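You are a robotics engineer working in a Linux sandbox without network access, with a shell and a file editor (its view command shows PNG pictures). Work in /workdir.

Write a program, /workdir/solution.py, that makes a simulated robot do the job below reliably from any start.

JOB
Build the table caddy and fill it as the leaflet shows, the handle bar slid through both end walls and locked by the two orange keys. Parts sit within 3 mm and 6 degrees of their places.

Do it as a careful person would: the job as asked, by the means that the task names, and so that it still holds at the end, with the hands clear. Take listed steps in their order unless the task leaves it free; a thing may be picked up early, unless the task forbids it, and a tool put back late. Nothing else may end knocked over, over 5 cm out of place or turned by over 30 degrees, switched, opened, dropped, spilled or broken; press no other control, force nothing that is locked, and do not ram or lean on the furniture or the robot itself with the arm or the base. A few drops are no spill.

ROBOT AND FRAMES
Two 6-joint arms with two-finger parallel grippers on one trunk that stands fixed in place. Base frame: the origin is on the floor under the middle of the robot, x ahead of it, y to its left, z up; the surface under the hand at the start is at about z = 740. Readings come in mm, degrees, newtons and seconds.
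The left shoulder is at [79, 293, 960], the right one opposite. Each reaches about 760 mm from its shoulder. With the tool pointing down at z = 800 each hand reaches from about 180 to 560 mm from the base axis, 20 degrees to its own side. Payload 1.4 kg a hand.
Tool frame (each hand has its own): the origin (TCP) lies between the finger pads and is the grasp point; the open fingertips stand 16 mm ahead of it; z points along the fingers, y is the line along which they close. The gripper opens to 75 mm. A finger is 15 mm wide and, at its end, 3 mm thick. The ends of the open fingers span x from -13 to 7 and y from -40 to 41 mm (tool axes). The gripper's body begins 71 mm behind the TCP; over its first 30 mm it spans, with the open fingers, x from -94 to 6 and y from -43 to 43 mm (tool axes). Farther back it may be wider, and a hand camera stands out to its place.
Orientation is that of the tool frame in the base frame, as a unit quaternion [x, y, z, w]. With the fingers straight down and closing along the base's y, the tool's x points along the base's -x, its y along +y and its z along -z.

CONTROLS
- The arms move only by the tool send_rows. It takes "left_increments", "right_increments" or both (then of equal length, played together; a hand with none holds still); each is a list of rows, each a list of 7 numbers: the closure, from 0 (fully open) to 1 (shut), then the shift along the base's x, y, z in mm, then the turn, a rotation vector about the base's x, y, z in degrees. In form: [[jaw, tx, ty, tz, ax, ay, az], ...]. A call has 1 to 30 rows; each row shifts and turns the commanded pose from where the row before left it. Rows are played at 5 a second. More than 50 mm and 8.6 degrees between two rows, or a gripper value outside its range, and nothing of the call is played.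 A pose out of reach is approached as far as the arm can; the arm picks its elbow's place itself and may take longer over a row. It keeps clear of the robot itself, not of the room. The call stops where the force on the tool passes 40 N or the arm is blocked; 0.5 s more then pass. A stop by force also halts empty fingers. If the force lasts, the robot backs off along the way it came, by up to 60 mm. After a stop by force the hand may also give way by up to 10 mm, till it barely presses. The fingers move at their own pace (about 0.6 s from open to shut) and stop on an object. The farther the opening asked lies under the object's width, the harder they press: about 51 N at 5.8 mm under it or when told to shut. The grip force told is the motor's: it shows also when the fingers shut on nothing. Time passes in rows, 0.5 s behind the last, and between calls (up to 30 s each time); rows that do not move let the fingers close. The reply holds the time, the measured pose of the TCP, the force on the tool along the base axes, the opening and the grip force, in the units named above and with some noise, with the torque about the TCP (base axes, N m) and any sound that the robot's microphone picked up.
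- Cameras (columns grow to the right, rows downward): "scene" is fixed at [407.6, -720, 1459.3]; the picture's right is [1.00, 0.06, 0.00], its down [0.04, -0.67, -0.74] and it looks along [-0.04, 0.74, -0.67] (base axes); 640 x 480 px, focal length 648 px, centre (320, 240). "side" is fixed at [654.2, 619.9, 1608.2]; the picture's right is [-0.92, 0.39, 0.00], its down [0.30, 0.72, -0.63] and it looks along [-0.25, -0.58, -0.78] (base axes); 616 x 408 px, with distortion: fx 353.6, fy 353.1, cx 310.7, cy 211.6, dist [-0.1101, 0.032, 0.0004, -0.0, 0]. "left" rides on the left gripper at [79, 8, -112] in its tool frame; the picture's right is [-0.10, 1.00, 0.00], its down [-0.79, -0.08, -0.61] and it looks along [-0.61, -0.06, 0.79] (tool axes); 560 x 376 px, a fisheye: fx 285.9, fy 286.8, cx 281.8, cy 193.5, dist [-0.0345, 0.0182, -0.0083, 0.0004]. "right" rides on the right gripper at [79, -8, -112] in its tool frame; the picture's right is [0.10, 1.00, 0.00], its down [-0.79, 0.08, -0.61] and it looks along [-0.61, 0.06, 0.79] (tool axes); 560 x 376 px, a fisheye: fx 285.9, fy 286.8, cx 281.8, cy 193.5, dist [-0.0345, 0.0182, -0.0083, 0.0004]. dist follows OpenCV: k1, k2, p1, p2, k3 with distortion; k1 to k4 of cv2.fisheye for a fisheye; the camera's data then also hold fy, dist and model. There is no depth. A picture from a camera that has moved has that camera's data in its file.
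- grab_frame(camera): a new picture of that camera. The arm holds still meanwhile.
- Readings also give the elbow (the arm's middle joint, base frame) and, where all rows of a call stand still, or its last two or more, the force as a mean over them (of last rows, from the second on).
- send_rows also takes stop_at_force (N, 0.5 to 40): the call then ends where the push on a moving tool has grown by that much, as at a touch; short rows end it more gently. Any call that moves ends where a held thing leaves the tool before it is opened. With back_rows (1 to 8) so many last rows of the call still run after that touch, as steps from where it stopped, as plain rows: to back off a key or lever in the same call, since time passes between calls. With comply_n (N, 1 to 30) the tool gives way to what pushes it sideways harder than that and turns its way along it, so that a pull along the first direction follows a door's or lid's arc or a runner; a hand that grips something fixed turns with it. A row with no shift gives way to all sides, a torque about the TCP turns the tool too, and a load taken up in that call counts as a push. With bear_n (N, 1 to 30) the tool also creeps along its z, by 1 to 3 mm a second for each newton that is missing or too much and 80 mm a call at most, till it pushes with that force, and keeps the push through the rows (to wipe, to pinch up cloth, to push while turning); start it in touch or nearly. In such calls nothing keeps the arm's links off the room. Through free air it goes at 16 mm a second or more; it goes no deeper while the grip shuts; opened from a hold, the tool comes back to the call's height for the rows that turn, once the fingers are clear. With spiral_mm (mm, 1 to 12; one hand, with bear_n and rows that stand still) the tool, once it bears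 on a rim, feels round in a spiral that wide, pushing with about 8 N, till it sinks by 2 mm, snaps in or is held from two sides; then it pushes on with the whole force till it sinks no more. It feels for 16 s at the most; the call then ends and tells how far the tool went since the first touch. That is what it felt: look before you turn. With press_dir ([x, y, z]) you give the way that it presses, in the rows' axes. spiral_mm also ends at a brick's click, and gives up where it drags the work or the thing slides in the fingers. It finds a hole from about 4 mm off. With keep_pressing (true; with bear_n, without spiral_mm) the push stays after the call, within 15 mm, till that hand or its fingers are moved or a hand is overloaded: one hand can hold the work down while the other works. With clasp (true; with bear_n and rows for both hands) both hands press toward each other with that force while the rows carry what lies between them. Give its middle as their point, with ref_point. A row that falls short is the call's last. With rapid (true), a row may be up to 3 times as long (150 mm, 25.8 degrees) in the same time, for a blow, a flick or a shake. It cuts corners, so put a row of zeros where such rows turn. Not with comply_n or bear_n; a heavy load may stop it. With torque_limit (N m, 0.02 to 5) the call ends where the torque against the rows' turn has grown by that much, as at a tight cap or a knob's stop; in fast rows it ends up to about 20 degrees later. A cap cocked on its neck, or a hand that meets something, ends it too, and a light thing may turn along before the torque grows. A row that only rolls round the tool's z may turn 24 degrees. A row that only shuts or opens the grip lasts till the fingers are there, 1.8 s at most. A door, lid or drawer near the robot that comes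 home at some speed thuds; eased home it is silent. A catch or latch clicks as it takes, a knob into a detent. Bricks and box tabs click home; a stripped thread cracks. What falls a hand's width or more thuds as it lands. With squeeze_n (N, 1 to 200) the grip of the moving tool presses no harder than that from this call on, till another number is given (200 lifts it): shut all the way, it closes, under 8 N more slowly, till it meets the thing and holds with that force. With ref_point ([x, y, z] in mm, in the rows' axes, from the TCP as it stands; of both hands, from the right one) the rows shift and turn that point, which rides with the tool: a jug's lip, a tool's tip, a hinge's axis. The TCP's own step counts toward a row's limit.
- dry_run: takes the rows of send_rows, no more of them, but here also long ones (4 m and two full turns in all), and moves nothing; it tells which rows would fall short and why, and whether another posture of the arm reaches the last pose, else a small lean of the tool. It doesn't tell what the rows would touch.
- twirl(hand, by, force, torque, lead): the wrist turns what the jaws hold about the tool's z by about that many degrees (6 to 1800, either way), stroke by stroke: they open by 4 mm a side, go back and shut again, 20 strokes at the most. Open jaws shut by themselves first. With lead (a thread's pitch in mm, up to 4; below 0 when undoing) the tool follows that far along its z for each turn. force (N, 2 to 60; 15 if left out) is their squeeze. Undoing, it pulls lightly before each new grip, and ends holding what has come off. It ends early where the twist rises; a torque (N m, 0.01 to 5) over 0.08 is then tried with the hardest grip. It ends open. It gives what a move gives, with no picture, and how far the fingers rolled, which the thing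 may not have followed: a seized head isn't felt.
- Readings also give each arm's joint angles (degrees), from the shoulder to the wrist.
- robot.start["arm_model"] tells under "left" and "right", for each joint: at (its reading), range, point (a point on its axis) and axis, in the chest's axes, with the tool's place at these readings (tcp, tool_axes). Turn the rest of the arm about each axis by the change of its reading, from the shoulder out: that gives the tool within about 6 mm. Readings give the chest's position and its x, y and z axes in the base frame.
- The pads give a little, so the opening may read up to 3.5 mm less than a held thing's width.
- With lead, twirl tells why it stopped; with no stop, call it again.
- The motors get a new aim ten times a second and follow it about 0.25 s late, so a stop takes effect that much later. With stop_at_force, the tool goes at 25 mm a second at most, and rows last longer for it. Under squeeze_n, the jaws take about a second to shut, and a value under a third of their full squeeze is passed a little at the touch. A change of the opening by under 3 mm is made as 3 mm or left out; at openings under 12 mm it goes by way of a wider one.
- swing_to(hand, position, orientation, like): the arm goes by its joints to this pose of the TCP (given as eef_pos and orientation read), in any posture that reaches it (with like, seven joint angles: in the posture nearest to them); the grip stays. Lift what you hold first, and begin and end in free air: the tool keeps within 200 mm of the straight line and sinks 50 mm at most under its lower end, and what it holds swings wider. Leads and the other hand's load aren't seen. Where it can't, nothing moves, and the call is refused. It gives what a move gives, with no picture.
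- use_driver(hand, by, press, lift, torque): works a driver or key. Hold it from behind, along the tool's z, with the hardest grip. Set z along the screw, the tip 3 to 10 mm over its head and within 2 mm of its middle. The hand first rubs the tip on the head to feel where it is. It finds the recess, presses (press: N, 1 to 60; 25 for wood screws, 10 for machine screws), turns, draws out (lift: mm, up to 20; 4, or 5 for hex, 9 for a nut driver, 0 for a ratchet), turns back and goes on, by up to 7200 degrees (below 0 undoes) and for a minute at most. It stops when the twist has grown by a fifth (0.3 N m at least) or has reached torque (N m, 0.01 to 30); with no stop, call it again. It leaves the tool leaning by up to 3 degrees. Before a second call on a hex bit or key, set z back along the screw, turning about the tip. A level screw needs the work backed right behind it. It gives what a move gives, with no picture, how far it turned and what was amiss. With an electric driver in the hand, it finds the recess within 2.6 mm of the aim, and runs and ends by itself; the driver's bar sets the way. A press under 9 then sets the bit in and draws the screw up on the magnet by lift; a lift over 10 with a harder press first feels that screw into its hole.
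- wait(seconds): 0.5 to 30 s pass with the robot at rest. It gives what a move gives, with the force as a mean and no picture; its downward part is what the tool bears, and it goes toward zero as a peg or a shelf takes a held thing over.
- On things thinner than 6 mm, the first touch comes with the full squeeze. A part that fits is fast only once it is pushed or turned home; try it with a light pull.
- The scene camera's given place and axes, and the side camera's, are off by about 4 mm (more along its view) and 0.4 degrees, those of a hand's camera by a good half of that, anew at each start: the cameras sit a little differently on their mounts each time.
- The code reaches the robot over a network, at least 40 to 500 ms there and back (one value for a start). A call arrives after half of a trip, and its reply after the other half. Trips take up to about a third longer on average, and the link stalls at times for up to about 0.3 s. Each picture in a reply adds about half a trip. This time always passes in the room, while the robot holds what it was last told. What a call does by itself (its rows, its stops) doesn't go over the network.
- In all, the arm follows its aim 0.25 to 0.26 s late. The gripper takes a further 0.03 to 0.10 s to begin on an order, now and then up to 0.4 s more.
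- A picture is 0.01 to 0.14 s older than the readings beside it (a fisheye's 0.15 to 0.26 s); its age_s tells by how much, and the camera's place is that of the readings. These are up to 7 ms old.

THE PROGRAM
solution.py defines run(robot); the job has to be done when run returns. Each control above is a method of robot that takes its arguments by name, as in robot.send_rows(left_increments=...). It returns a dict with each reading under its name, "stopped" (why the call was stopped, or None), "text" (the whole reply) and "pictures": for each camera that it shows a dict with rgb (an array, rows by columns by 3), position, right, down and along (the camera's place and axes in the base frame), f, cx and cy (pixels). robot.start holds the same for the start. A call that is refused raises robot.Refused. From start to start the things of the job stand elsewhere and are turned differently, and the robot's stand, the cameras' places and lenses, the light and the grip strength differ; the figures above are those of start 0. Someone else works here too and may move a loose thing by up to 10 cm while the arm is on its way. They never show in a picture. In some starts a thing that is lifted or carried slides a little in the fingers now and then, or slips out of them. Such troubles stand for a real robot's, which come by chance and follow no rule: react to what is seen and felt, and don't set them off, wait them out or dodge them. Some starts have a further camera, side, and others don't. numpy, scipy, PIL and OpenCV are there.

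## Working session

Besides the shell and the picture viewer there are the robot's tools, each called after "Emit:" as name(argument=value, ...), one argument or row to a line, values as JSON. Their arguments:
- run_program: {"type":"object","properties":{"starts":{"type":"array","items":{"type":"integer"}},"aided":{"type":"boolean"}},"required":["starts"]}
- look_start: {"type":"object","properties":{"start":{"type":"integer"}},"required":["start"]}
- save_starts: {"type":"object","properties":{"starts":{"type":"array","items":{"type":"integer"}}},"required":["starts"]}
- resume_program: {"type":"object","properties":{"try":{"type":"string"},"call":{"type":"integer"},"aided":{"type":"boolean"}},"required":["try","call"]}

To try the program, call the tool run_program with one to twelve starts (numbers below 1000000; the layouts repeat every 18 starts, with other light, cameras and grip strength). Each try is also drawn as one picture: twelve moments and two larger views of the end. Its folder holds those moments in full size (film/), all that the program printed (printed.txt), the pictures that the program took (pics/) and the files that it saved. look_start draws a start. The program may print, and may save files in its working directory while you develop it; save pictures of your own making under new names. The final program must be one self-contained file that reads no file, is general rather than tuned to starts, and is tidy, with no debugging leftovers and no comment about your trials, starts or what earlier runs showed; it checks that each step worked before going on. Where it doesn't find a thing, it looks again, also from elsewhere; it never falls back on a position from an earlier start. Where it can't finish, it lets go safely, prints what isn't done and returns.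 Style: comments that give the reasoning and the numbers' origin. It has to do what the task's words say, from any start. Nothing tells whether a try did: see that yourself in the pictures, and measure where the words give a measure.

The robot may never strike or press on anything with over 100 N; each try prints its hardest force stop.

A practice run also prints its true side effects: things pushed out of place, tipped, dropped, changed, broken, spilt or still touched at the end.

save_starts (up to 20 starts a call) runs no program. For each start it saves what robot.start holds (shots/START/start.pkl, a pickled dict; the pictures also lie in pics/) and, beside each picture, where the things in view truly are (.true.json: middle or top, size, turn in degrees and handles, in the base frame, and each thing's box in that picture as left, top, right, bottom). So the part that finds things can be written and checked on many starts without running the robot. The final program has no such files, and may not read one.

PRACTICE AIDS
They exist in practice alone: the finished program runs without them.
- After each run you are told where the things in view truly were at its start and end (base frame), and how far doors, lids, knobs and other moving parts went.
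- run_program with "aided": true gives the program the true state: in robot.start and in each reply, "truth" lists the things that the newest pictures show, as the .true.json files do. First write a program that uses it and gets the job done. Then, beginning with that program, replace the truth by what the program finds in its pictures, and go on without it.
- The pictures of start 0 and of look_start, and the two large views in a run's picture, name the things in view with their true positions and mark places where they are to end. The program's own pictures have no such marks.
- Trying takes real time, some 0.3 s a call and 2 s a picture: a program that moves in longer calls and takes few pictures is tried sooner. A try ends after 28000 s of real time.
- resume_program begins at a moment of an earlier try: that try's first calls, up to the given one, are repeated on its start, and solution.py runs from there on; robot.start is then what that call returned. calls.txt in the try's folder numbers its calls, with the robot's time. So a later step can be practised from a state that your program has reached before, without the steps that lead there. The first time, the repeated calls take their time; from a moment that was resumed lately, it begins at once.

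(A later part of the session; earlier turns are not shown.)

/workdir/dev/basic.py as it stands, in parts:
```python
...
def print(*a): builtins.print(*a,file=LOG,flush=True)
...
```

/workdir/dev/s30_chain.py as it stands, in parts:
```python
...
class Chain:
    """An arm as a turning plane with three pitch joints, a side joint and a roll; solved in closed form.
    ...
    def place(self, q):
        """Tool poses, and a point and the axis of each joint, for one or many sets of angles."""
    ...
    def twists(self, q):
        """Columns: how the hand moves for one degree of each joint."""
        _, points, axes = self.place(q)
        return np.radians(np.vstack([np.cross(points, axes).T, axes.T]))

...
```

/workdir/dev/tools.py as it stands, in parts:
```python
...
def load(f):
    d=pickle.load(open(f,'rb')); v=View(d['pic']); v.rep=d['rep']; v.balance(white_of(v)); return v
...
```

```bash
cd /workdir; cat > tmp/ctl.py <<'E'
import sys,glob; sys.path.insert(0,'dev')
from s30_chain import *
import pickle
np.set_printoptions(precision=2,suppress=True,linewidth=170)
st=pickle.load(open('shots/4/start.pkl','rb')); ch=Chain(st['arm_model']['right'],st['chest position'])
for D in sys.argv[1:]:
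    L=pickle.load(open(D+'/ctl.pk','rb')); h=len(L)//2
    for part in (L[:h],L[h:]):
        for tag in ['plain','wait','d1','d2']:
            e=np.array([l['q']-l['c'] for l in part if l['tag']==tag]); p=np.array([gap(ch.place(l['c'])[0],ch.place(l['q'])[0])[0] for l in part if l['tag']==tag])
            print(tag.ljust(5),'mean',e.mean(0),'sd',e.std(0),'tcp',p.mean(0),p.std(0))
    tau=[];e=[]
    for l in L:
        T=ch.place(l['q'])[0]; F=np.array(l['F']); M=np.array(l['M'])*1000+np.cross(T[:3,3],F); tau.append(np.degrees(ch.twists(l['q']).T@np.r_[F,M])/1000); e.append(l['q']-l['c'])
    tau=np.array(tau);e=np.array(e); print('Nm/deg',[np.polyfit(e[:,j],tau[:,j],1).round(2) for j in range(6)],[np.corrcoef(e[:,j],tau[:,j])[0,1].round(2) for j in range(6)])
print(np.array([(l['q']-l['c'])*[1,1,-1,-1,1,1] for l in L[h:] if l['tag'] in('up','dn')]).T)
E
python3 tmp/ctl.py runs/008_start4 runs/008_start5
```

```text
plain mean [ 0.02  0.03  0.04  0.03 -0.09 -0.09] sd [0.11 0.22 0.27 0.37 0.45 0.49] tcp [-0.44  0.05 -0.27] [2.12 1.01 0.98]
wait  mean [ 0.01  0.05  0.01  0.03 -0.12 -0.1 ] sd [0.12 0.22 0.25 0.35 0.42 0.48] tcp [-0.39  0.11 -0.28] [2.02 0.99 0.94]
d1    mean [-0.02 -0.04  0.08  0.04 -0.07  0.03] sd [0.09 0.09 0.17 0.14 0.05 0.13] tcp [-0.51 -0.23 -0.04] [0.86 0.32 0.58]
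d2    mean [-0.07 -0.03  0.1  -0.   -0.1  -0.1 ] sd [0.1  0.14 0.21 0.17 0.07 0.09] tcp [-0.26 -0.43 -0.19] [0.69 0.6  0.47]
plain mean [ 0.03 -0.18  0.26  0.45 -0.08 -0.05] sd [0.18 0.39 0.38 0.69 0.49 0.62] tcp [-2.49 -1.68 -0.73] [2.36 2.56 0.75]
wait  mean [ 0.03 -0.17  0.24  0.47 -0.07 -0.05] sd [0.17 0.36 0.36 0.68 0.47 0.62] tcp [-2.48 -1.63 -0.69] [2.25 2.53 0.77]
d1    mean [ 0.02 -0.13  0.06  0.46  0.08  0.06] sd [0.06 0.12 0.17 0.61 0.27 0.13] tcp [-1.56 -1.41  0.07] [1.45 2.84 1.46]
d2    mean [-0.01 -0.1   0.15  0.45  0.02 -0.08] sd [0.09 0.15 0.22 0.8  0.27 0.21] tcp [-1.69 -1.79 -0.63] [1.41 2.61 1.01]
Nm/deg [array([ 1.85, -0.2 ]), array([ 0.89, -0.06]), array([0.  , 0.06]), array([ 0.42, -0.1 ]), array([0.  , 0.04]), array([ 0.09, -0.01])] [np.float64(0.71), np.float64(0.47), np.float64(0.0), np.float64(0.61), np.float64(0.01), np.float64(0.8)]
plain mean [ 0.09 -0.35  0.52 -0.27 -0.01  0.18] sd [0.15 0.23 0.44 0.49 0.53 0.59] tcp [-1.36 -0.23 -0.26] [1.79 1.55 0.98]
wait  mean [ 0.1  -0.32  0.49 -0.23 -0.03  0.17] sd [0.15 0.22 0.44 0.48 0.49 0.56] tcp [-1.44 -0.17 -0.25] [1.67 1.53 1.01]
d1    mean [ 0.13  0.01 -0.02 -0.06  0.08  0.18] sd [0.19 0.14 0.18 0.11 0.13 0.12] tcp [-0.14  0.69 -0.04] [0.78 0.63 0.48]
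d2    mean [ 0.08 -0.02  0.13  0.03  0.01  0.09] sd [0.11 0.12 0.19 0.13 0.07 0.12] tcp [-0.86 -0.1  -0.34] [0.46 0.81 0.65]
plain mean [ 0.09  0.19 -0.18  0.08  0.05  0.26] sd [0.22 0.14 0.28 0.58 0.64 0.56] tcp [-0.18  0.82 -0.46] [2.45 1.48 1.09]
wait  mean [ 0.07  0.17 -0.14  0.02  0.01  0.25] sd [0.22 0.12 0.28 0.57 0.62 0.56] tcp [-0.15  0.85 -0.46] [2.31 1.39 1.08]
d1    mean [ 0.15  0.18 -0.07  0.02  0.12  0.32] sd [0.05 0.07 0.2  0.14 0.23 0.11] tcp [-0.58  0.9  -0.98] [0.54 0.98 0.96]
d2    mean [ 0.16  0.04  0.08 -0.12  0.11  0.31] sd [0.07 0.12 0.25 0.12 0.09 0.07] tcp [-0.75  0.95 -0.59] [0.53 0.78 0.64]
Nm/deg [array([ 0.06, -0.01]), array([-0.28,  0.05]), array([0.21, 0.05]), array([0.86, 0.07]), array([-0.01, -0.  ]), array([ 0.06, -0.01])] [np.float64(0.05), np.float64(-0.27), np.float64(0.1), np.float64(0.73), np.float64(-0.06), np.float64(0.62)]
[[ 0.01 -0.08 -0.02  0.1   0.08  0.19  0.27  0.12  0.18  0.15  0.17  0.03 -0.06 -0.14  0.01  0.03  0.12  0.01  0.12  0.2   0.28  0.33  0.34  0.25  0.41  0.35  0.1
   0.27]
 [-0.36 -0.19 -0.06 -0.24 -0.3  -0.37 -0.39 -0.15 -0.27 -0.06 -0.01  0.05 -0.15  0.02  0.18  0.29  0.04  0.18  0.24  0.37  0.23  0.33  0.41  0.54  0.33  0.05  0.34
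   0.48]
 [ 0.02 -0.14  0.07 -0.3  -0.39 -0.41 -0.35 -0.07 -0.33  0.09  0.21  0.16 -0.02  0.17  0.25 -0.08 -0.53 -0.34 -0.03  0.14 -0.23  0.04  0.3   0.38 -0.09 -0.49  0.27
   0.51]
 [-0.78 -0.6  -0.59 -0.39 -0.37 -0.45 -0.65 -0.62 -0.37 -0.5  -0.57 -0.52 -0.5  -0.4  -0.37 -0.15  0.3   0.41  0.3   0.41  0.73  0.77  0.47  0.53  0.8   0.93  0.6
   0.38]
 [-0.03 -0.17 -0.14 -0.29 -0.44 -0.43 -0.42 -0.46 -0.57 -0.55 -0.68 -0.79 -0.67 -0.77 -0.46 -0.39 -0.23 -0.11  0.02  0.14  0.39  0.35  0.5   0.59  0.71  0.83  0.41
   0.55]
 [-0.03 -0.22 -0.14 -0.28 -0.29 -0.22  0.03 -0.03 -0.13 -0.09 -0.08 -0.23 -0.17 -0.14 -0.04  0.04  0.13  0.41  0.51  0.6   0.81  0.76  0.93  0.85  1.05  1.    0.79
   0.73]]
```

```bash
cd /workdir; ls -la . dev dev/tmp runs; cat dev/s00_math.py dev/s10_shapes.py
```

```text
.:
total 40
drwxr-xr-x  8 agent agent 4096 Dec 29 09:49 .
drwxr-xr-x 22 root  root  4096 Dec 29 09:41 ..
drwxr-xr-x  3 agent agent 4096 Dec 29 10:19 dev
drwxr-xr-x  2 agent agent 4096 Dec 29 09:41 pics
drwxr-xr-x 12 agent agent 4096 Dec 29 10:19 runs
drwxr-xr-x 20 agent agent 4096 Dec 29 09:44 shots
-rw-r--r--  1 agent agent 1770 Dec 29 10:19 solution.py
drwxr-xr-x  3 agent agent 4096 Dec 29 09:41 start0
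drwxr-xr-x  2 agent agent 4096 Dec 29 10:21 tmp

dev:
total 60
drwxr-xr-x 3 agent agent  4096 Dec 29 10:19 .
drwxr-xr-x 8 agent agent  4096 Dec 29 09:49 ..
drwxr-xr-x 2 agent agent  4096 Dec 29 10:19 __pycache__
-rw-r--r-- 1 agent agent  2309 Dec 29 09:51 basic.py
-rw-r--r-- 1 agent agent  1895 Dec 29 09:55 cam.py
-rw-r--r-- 1 agent agent  1823 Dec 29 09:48 kin.py
-rw-r--r-- 1 agent agent  2578 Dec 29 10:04 s00_math.py
-rw-r--r-- 1 agent agent  8174 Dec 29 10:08 s10_shapes.py
-rw-r--r-- 1 agent agent 11413 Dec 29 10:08 s20_view.py
-rw-r--r-- 1 agent agent  4889 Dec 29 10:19 s30_chain.py
-rw-r--r-- 1 agent agent  3712 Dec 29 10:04 tools.py

runs:
total 48
drwxr-xr-x 12 agent agent 4096 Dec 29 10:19 .
drwxr-xr-x  8 agent agent 4096 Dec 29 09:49 ..
drwxr-xr-x  3 agent agent 4096 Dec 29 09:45 002_start17
drwxr-xr-x  4 agent agent 4096 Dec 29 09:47 003_start0
drwxr-xr-x  4 agent agent 4096 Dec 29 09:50 004_start4
drwxr-xr-x  4 agent agent 4096 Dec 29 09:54 005_start4
drwxr-xr-x  4 agent agent 4096 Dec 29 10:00 006_start4
drwxr-xr-x  4 agent agent 4096 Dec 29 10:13 007_start0
drwxr-xr-x  4 agent agent 4096 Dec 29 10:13 007_start4
drwxr-xr-x  4 agent agent 4096 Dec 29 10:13 007_start5
drwxr-xr-x  4 agent agent 4096 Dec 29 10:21 008_start4
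drwxr-xr-x  4 agent agent 4096 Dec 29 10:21 008_start5
import numpy as np
import cv2
from scipy.spatial import ConvexHull
from scipy.spatial.transform import Rotation

# ---------------------------------------------------------------- poses (4 x 4, mm; angles in degrees)

X, Y, Z = np.eye(3)
DOWN = np.diag([-1.0, 1.0, -1.0])   # the tool's axes with the fingers straight down


def turn(vector):
    """Rotation matrix of a rotation vector in radians."""
    angle = np.sqrt(vector[0] ** 2 + vector[1] ** 2 + vector[2] ** 2)
    if angle < 1e-12:
        return np.eye(3)
    x, y, z = vector[0] / angle, vector[1] / angle, vector[2] / angle
    k = np.array([[0, -z, y], [z, 0, -x], [-y, x, 0]])
    return np.eye(3) + np.sin(angle) * k + (1 - np.cos(angle)) * (k @ k)


def rot(axis, degrees):
    return turn(np.radians(degrees) * np.asarray(axis, float))


def rotvec(r):
    """Rotation vector (radians) of a rotation matrix."""
    v = np.array([r[2, 1] - r[1, 2], r[0, 2] - r[2, 0], r[1, 0] - r[0, 1]]) / 2
    sine, cosine = np.sqrt(v @ v), (r[0, 0] + r[1, 1] + r[2, 2] - 1) / 2
    if cosine < -0.99:
        return Rotation.from_matrix(r).as_rotvec()
    return v if sine < 1e-9 else v * np.arctan2(sine, cosine) / sine


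def pose(place=(0, 0, 0), r=None):
    t = np.eye(4)
    t[:3, 3] = place
    if r is not None:
        t[:3, :3] = r
    return t


def level(x, y, z, yaw=0.0):
    return pose((x, y, z), rot(Z, yaw))


def inv(t):
    return pose(-t[:3, :3].T @ t[:3, 3], t[:3, :3].T)


def put(t, points):
    return np.asarray(points, float) @ t[:3, :3].T + t[:3, 3]


def shifted(t, by):
    return pose(t[:3, 3] + by, t[:3, :3])


def yaw_of(t):
    return np.degrees(np.arctan2(t[1, 0], t[0, 0]))


def wrap(degrees, period=360.0):
    return (degrees + period / 2) % period - period / 2


def unit(v):
    return v / (np.linalg.norm(v, axis=-1, keepdims=True) + 1e-12)


def gap(a, b):
    """Shift (mm) and rotation vector (degrees) that lead from pose a to pose b."""
    return b[:3, 3] - a[:3, 3], np.degrees(rotvec(b[:3, :3] @ a[:3, :3].T))


def blend(a, b, share):
    shift, spin = gap(a, b)
    return pose(a[:3, 3] + share * shift, turn(np.radians(share * spin)) @ a[:3, :3])


def nudge(six):
    """The pose that shifts by six[:3] (mm) and turns by six[3:] (degrees)."""
    return pose(six[:3], turn(np.radians(six[3:])))


def twists(t):
    """Columns: how space moves (shift at the origin, turn) for each of nudge's six numbers at pose t."""
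    r, g = t[:3, :3], np.zeros((6, 6))
    g[:3, :3] = r
    g[3:, 3:] = np.radians(r)
    g[:3, 3:] = np.cross(t[:3, 3], g[3:, 3:].T).T
    return g
from s00_math import *

# ---------------------------------------------------------------- the parts' shapes

NOTHING, GREEN, WOOD, ORANGE, GREY, CUT, HIDDEN = range(7)   # CUT: the dark laser-cut edges


class Plate:
    """An outline with holes, cut from a sheet that spans low..high along its normal."""

    def __init__(self, loops, low, high, paint, upright=False, bare_below=-1e9, step=3.0):
        self.low, self.high, self.paint, self.bare_below = low, high, paint, bare_below
        self.axes = pose(r=np.c_[X, Z, -Y] if upright else np.eye(3))
        self.loops = []
        for i, loop in enumerate(loops):   # material lies to the left of each side
            loop = np.array(loop, float)
            area = np.sum(loop[:, 0] * np.roll(loop[:, 1], -1) - loop[:, 1] * np.roll(loop[:, 0], -1))
            self.loops.append(loop if (area > 0) == (i == 0) else loop[::-1])
        self.start = np.vstack(self.loops)
        self.side = np.vstack([np.roll(loop, -1, 0) - loop for loop in self.loops])
        self.box = np.array([[*self.start.min(0), low], [*self.start.max(0), high]])
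        self.mask = np.zeros(np.int32((self.box[1, 1::-1] - self.box[0, 1::-1]) * 8 + 2), np.uint8)
        cv2.fillPoly(self.mask, [np.int32(np.round((loop - self.box[0, :2]) * 128)) for loop in self.loops], 1, shift=4)
        self.marks = self._edge_marks(step)

    def _edge_marks(self, step):
        """Points along all edges: place, direction, the two faces' normals, the first face's paint."""
        marks = []
        for index, (start, side) in enumerate(zip(self.start, self.side)):
            length = np.linalg.norm(side)
            if length < 4:
                continue
            count = max(2, int(length / step))
            along = np.r_[side / length, 0]
            for share in (1 + (length - 2) * (np.arange(count) + 0.5) / count) / length:
                a, b = start + share * side
                paint = WOOD if b < self.bare_below else self.paint
                for height, sign in ((self.low, -1), (self.high, 1)):
                    marks.append([a, b, height, *along, 0, 0, sign, along[1], -along[0], 0, paint, index])
        outward = unit(np.c_[self.side[:, 1], -self.side[:, 0]])[:len(self.loops[0])]
        for corner, after, before in zip(self.loops[0], outward, np.roll(outward, 1, 0)):
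            if before[0] * after[1] - before[1] * after[0] > 0.05:
                for share in (0.35, 0.65):
                    height = self.low + share * (self.high - self.low)
                    marks.append([*corner, height, 0, 0, 1, *before, 0, *after, 0, CUT, -1])
        return np.array(marks)

    def cast(self, eye, rays):
        """Distance and paint at which each ray (in the plate's axes) meets the plate."""
        far, paint = np.full(len(rays), np.inf), np.zeros(len(rays), int)
        ends = (self.box[:, None] - eye) / np.where(np.abs(rays) < 1e-9, 1e-9, rays)
        enter, leave = ends.min(0), ends.max(0)
        near = np.flatnonzero((enter.max(1) < leave.min(1)) & (leave.min(1) > 0))
        if len(near) == 0:
            return far, paint
        d, enter, leave = rays[near, :2], enter[near, 2], leave[near, 2]
        spot = eye[:2] + enter[:, None] * d
        cell = np.int32(np.clip(np.round((spot - self.box[0, :2]) * 8), -1, np.array(self.mask.shape[::-1]) - 1))
        on_face = (self.mask[cell[:, 1], cell[:, 0]] > 0) & (cell.min(1) >= 0) & (enter > 0)
        far[near[on_face]] = enter[on_face]
        paint[near[on_face]] = np.where(spot[on_face, 1] < self.bare_below, WOOD, self.paint)
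        near, d, enter, leave = near[~on_face], d[~on_face], enter[~on_face], leave[~on_face]
        offset = self.start - eye[:2]
        det = np.outer(d[:, 0], self.side[:, 1]) - np.outer(d[:, 1], self.side[:, 0])
        det[det == 0] = 1e-12
        t = (offset[:, 0] * self.side[:, 1] - offset[:, 1] * self.side[:, 0]) / det
        share = (np.outer(d[:, 1], offset[:, 0]) - np.outer(d[:, 0], offset[:, 1])) / det
        hit = (share >= 0) & (share <= 1) & (t > np.maximum(enter, 0)[:, None]) & (t < leave[:, None])
        far[near] = np.where(hit, t, np.inf).min(1, initial=np.inf)
        paint[near] = np.where(np.isfinite(far[near]), CUT, NOTHING)
        return far, paint


class Lump:
    """A convex solid that only hides what lies behind it."""
    axes, marks = np.eye(4), None

    def __init__(self, corners):
        self.corners = np.array(corners, float)
        self.faces = np.unique(ConvexHull(self.corners).equations.round(6), axis=0)

    def cast(self, eye, rays):
        slope = rays @ self.faces[:, :3].T
        t = -(self.faces[:, :3] @ eye + self.faces[:, 3]) / np.where(slope == 0, 1e-12, slope)
        enter, leave = np.where(slope < 0, t, -np.inf).max(1), np.where(slope < 0, np.inf, t).min(1)
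        hit = (enter < leave) & (enter > 0)
        return np.where(hit, enter, np.inf), np.where(hit, HIDDEN, NOTHING)


def oblong(x, y, width, height):
    return [(x + i * width / 2, y + j * height / 2) for i, j in ((-1, -1), (1, -1), (1, 1), (-1, 1))]


def rounded(width, height, radius):
    arcs = [(np.array(corner), np.radians(180 + 90 * i + np.array([0, 22.5, 45, 67.5, 90])))
            for i, corner in enumerate(oblong(0, 0, width - 2 * radius, height - 2 * radius))]
    return np.vstack([corner + radius * np.c_[np.cos(a), np.sin(a)] for corner, a in arcs])


def notches(mouth, root):
    """The three chamfered notches along an edge, from -x to +x."""
    half, lead = SLOT / 2, np.sign(root - mouth) * 2.5
    shape = [(-half - 1.5, mouth), (-half, mouth + lead), (-half, root), (half, root), (half, mouth + lead), (half + 1.5, mouth)]
    return [(x + dx, z) for x in (-PITCH, 0, PITCH) for dx, z in shape]


def diamonds(x, z, spread, size):
    return [[(x + i * spread + k * size, z + j * spread + m * size) for k, m in ((1, 0), (0, 1), (-1, 0), (0, -1))]
            for i, j in ((1, 0), (0, 1), (-1, 0), (0, -1))]


def mirrored(half):
    return half + [(-x, z) for x, z in half[::-1]]


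# Sizes in mm, measured from close pictures of the parts. Walls have x along them, z up and their
# origin in the middle of the edge that stands on the base.
PITCH, SLOT = 56.0, 6.4       # between the walls; width of a notch for the 6 mm sheet
BAR_Z, KEY_X = 125.3, 62.8    # the bar's slot over the base; the keys' holes from the bar's middle
TABS = [(x + dx, z) for x in (-28, 28) for dx, z in ((-10, 0), (-10, -7), (-9, -9), (9, -9), (10, -7), (10, 0))]
TABBED = [(-70, 0)] + TABS + [(70, 0), (70, 48)] + notches(48, 23.7)[::-1] + [(-70, 48)]
SIDE_WALL = Plate([TABBED] + diamonds(-28, 24, 7, 4.3) + diamonds(28, 24, 7, 4.3), -3, 3, GREEN, True, -0.01)
DIVIDER = Plate([TABBED], -3, 3, WOOD, True)
CROSS = Plate([[(-70, 0)] + notches(0, 24.3) + [(70, 0), (70, 48), (-70, 48)]], -3, 3, WOOD, True)
END_WALL = Plate([notches(0, 24.3) + mirrored([(70, 0), (70, 56), (20, 133), (12, 138)]), oblong(0, BAR_Z, 16.6, 6.6)]
                 + diamonds(0, 82, 8.5, 5.3), -3, 3, GREEN, True)
BAR = Plate([mirrored([(86, -8), (89, -7), (89, 7), (86, 8)]), oblong(-KEY_X, 0, 6.6, 7.6), oblong(KEY_X, 0, 6.6, 7.6)],
            -3, 3, WOOD)
KEY = Plate([mirrored([(2.5, -17), (3.5, -15), (3.5, 0), (7, 0), (10, 12), (10, 26), (6, 30)])], -3, 3, ORANGE, True, -0.01, 2)
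BASE = Plate([rounded(150, 150, 8)] + [oblong(x, y, 20.4, 6.3) for x in (-28, 28) for y in (-PITCH, 0, PITCH)], -12, 0, WOOD)
LEFT_RACK = Plate([rounded(160, 125, 6)], -18, 0, GREY, step=5)
RIGHT_RACK = Plate([rounded(170, 125, 6)], -18, 0, GREY, step=5)
KEY_BLOCK = Plate([rounded(50, 90, 6)], -24, 0, GREY)

# The gripper in tool axes. Each finger is a wedge with a gusset toward -x; y counts from its pad.
FINGER = np.array([(8, -1, 17), (8, 4, 17), (-14, -1, 17), (-14, 4, 17), (8, 0, -71), (8, 25, -60), (8, 25, -71),
                   (-92, 0, -71), (-92, 0, -62), (-92, 9, -71)], float)
FINGERS = [Lump(FINGER * (1, side, 1)) for side in (1, -1)]
PALM = Lump([(x, y, z) for x in (-94, 8) for y in (-44, 44) for z in (-64, -105)])


def hand_bodies(tool, opening):
    return [(PALM, tool)] + [(finger, tool @ pose((0, side * opening / 2, 0))) for finger, side in zip(FINGERS, (1, -1))]ls: cannot access 'dev/tmp': No such file or directory
```

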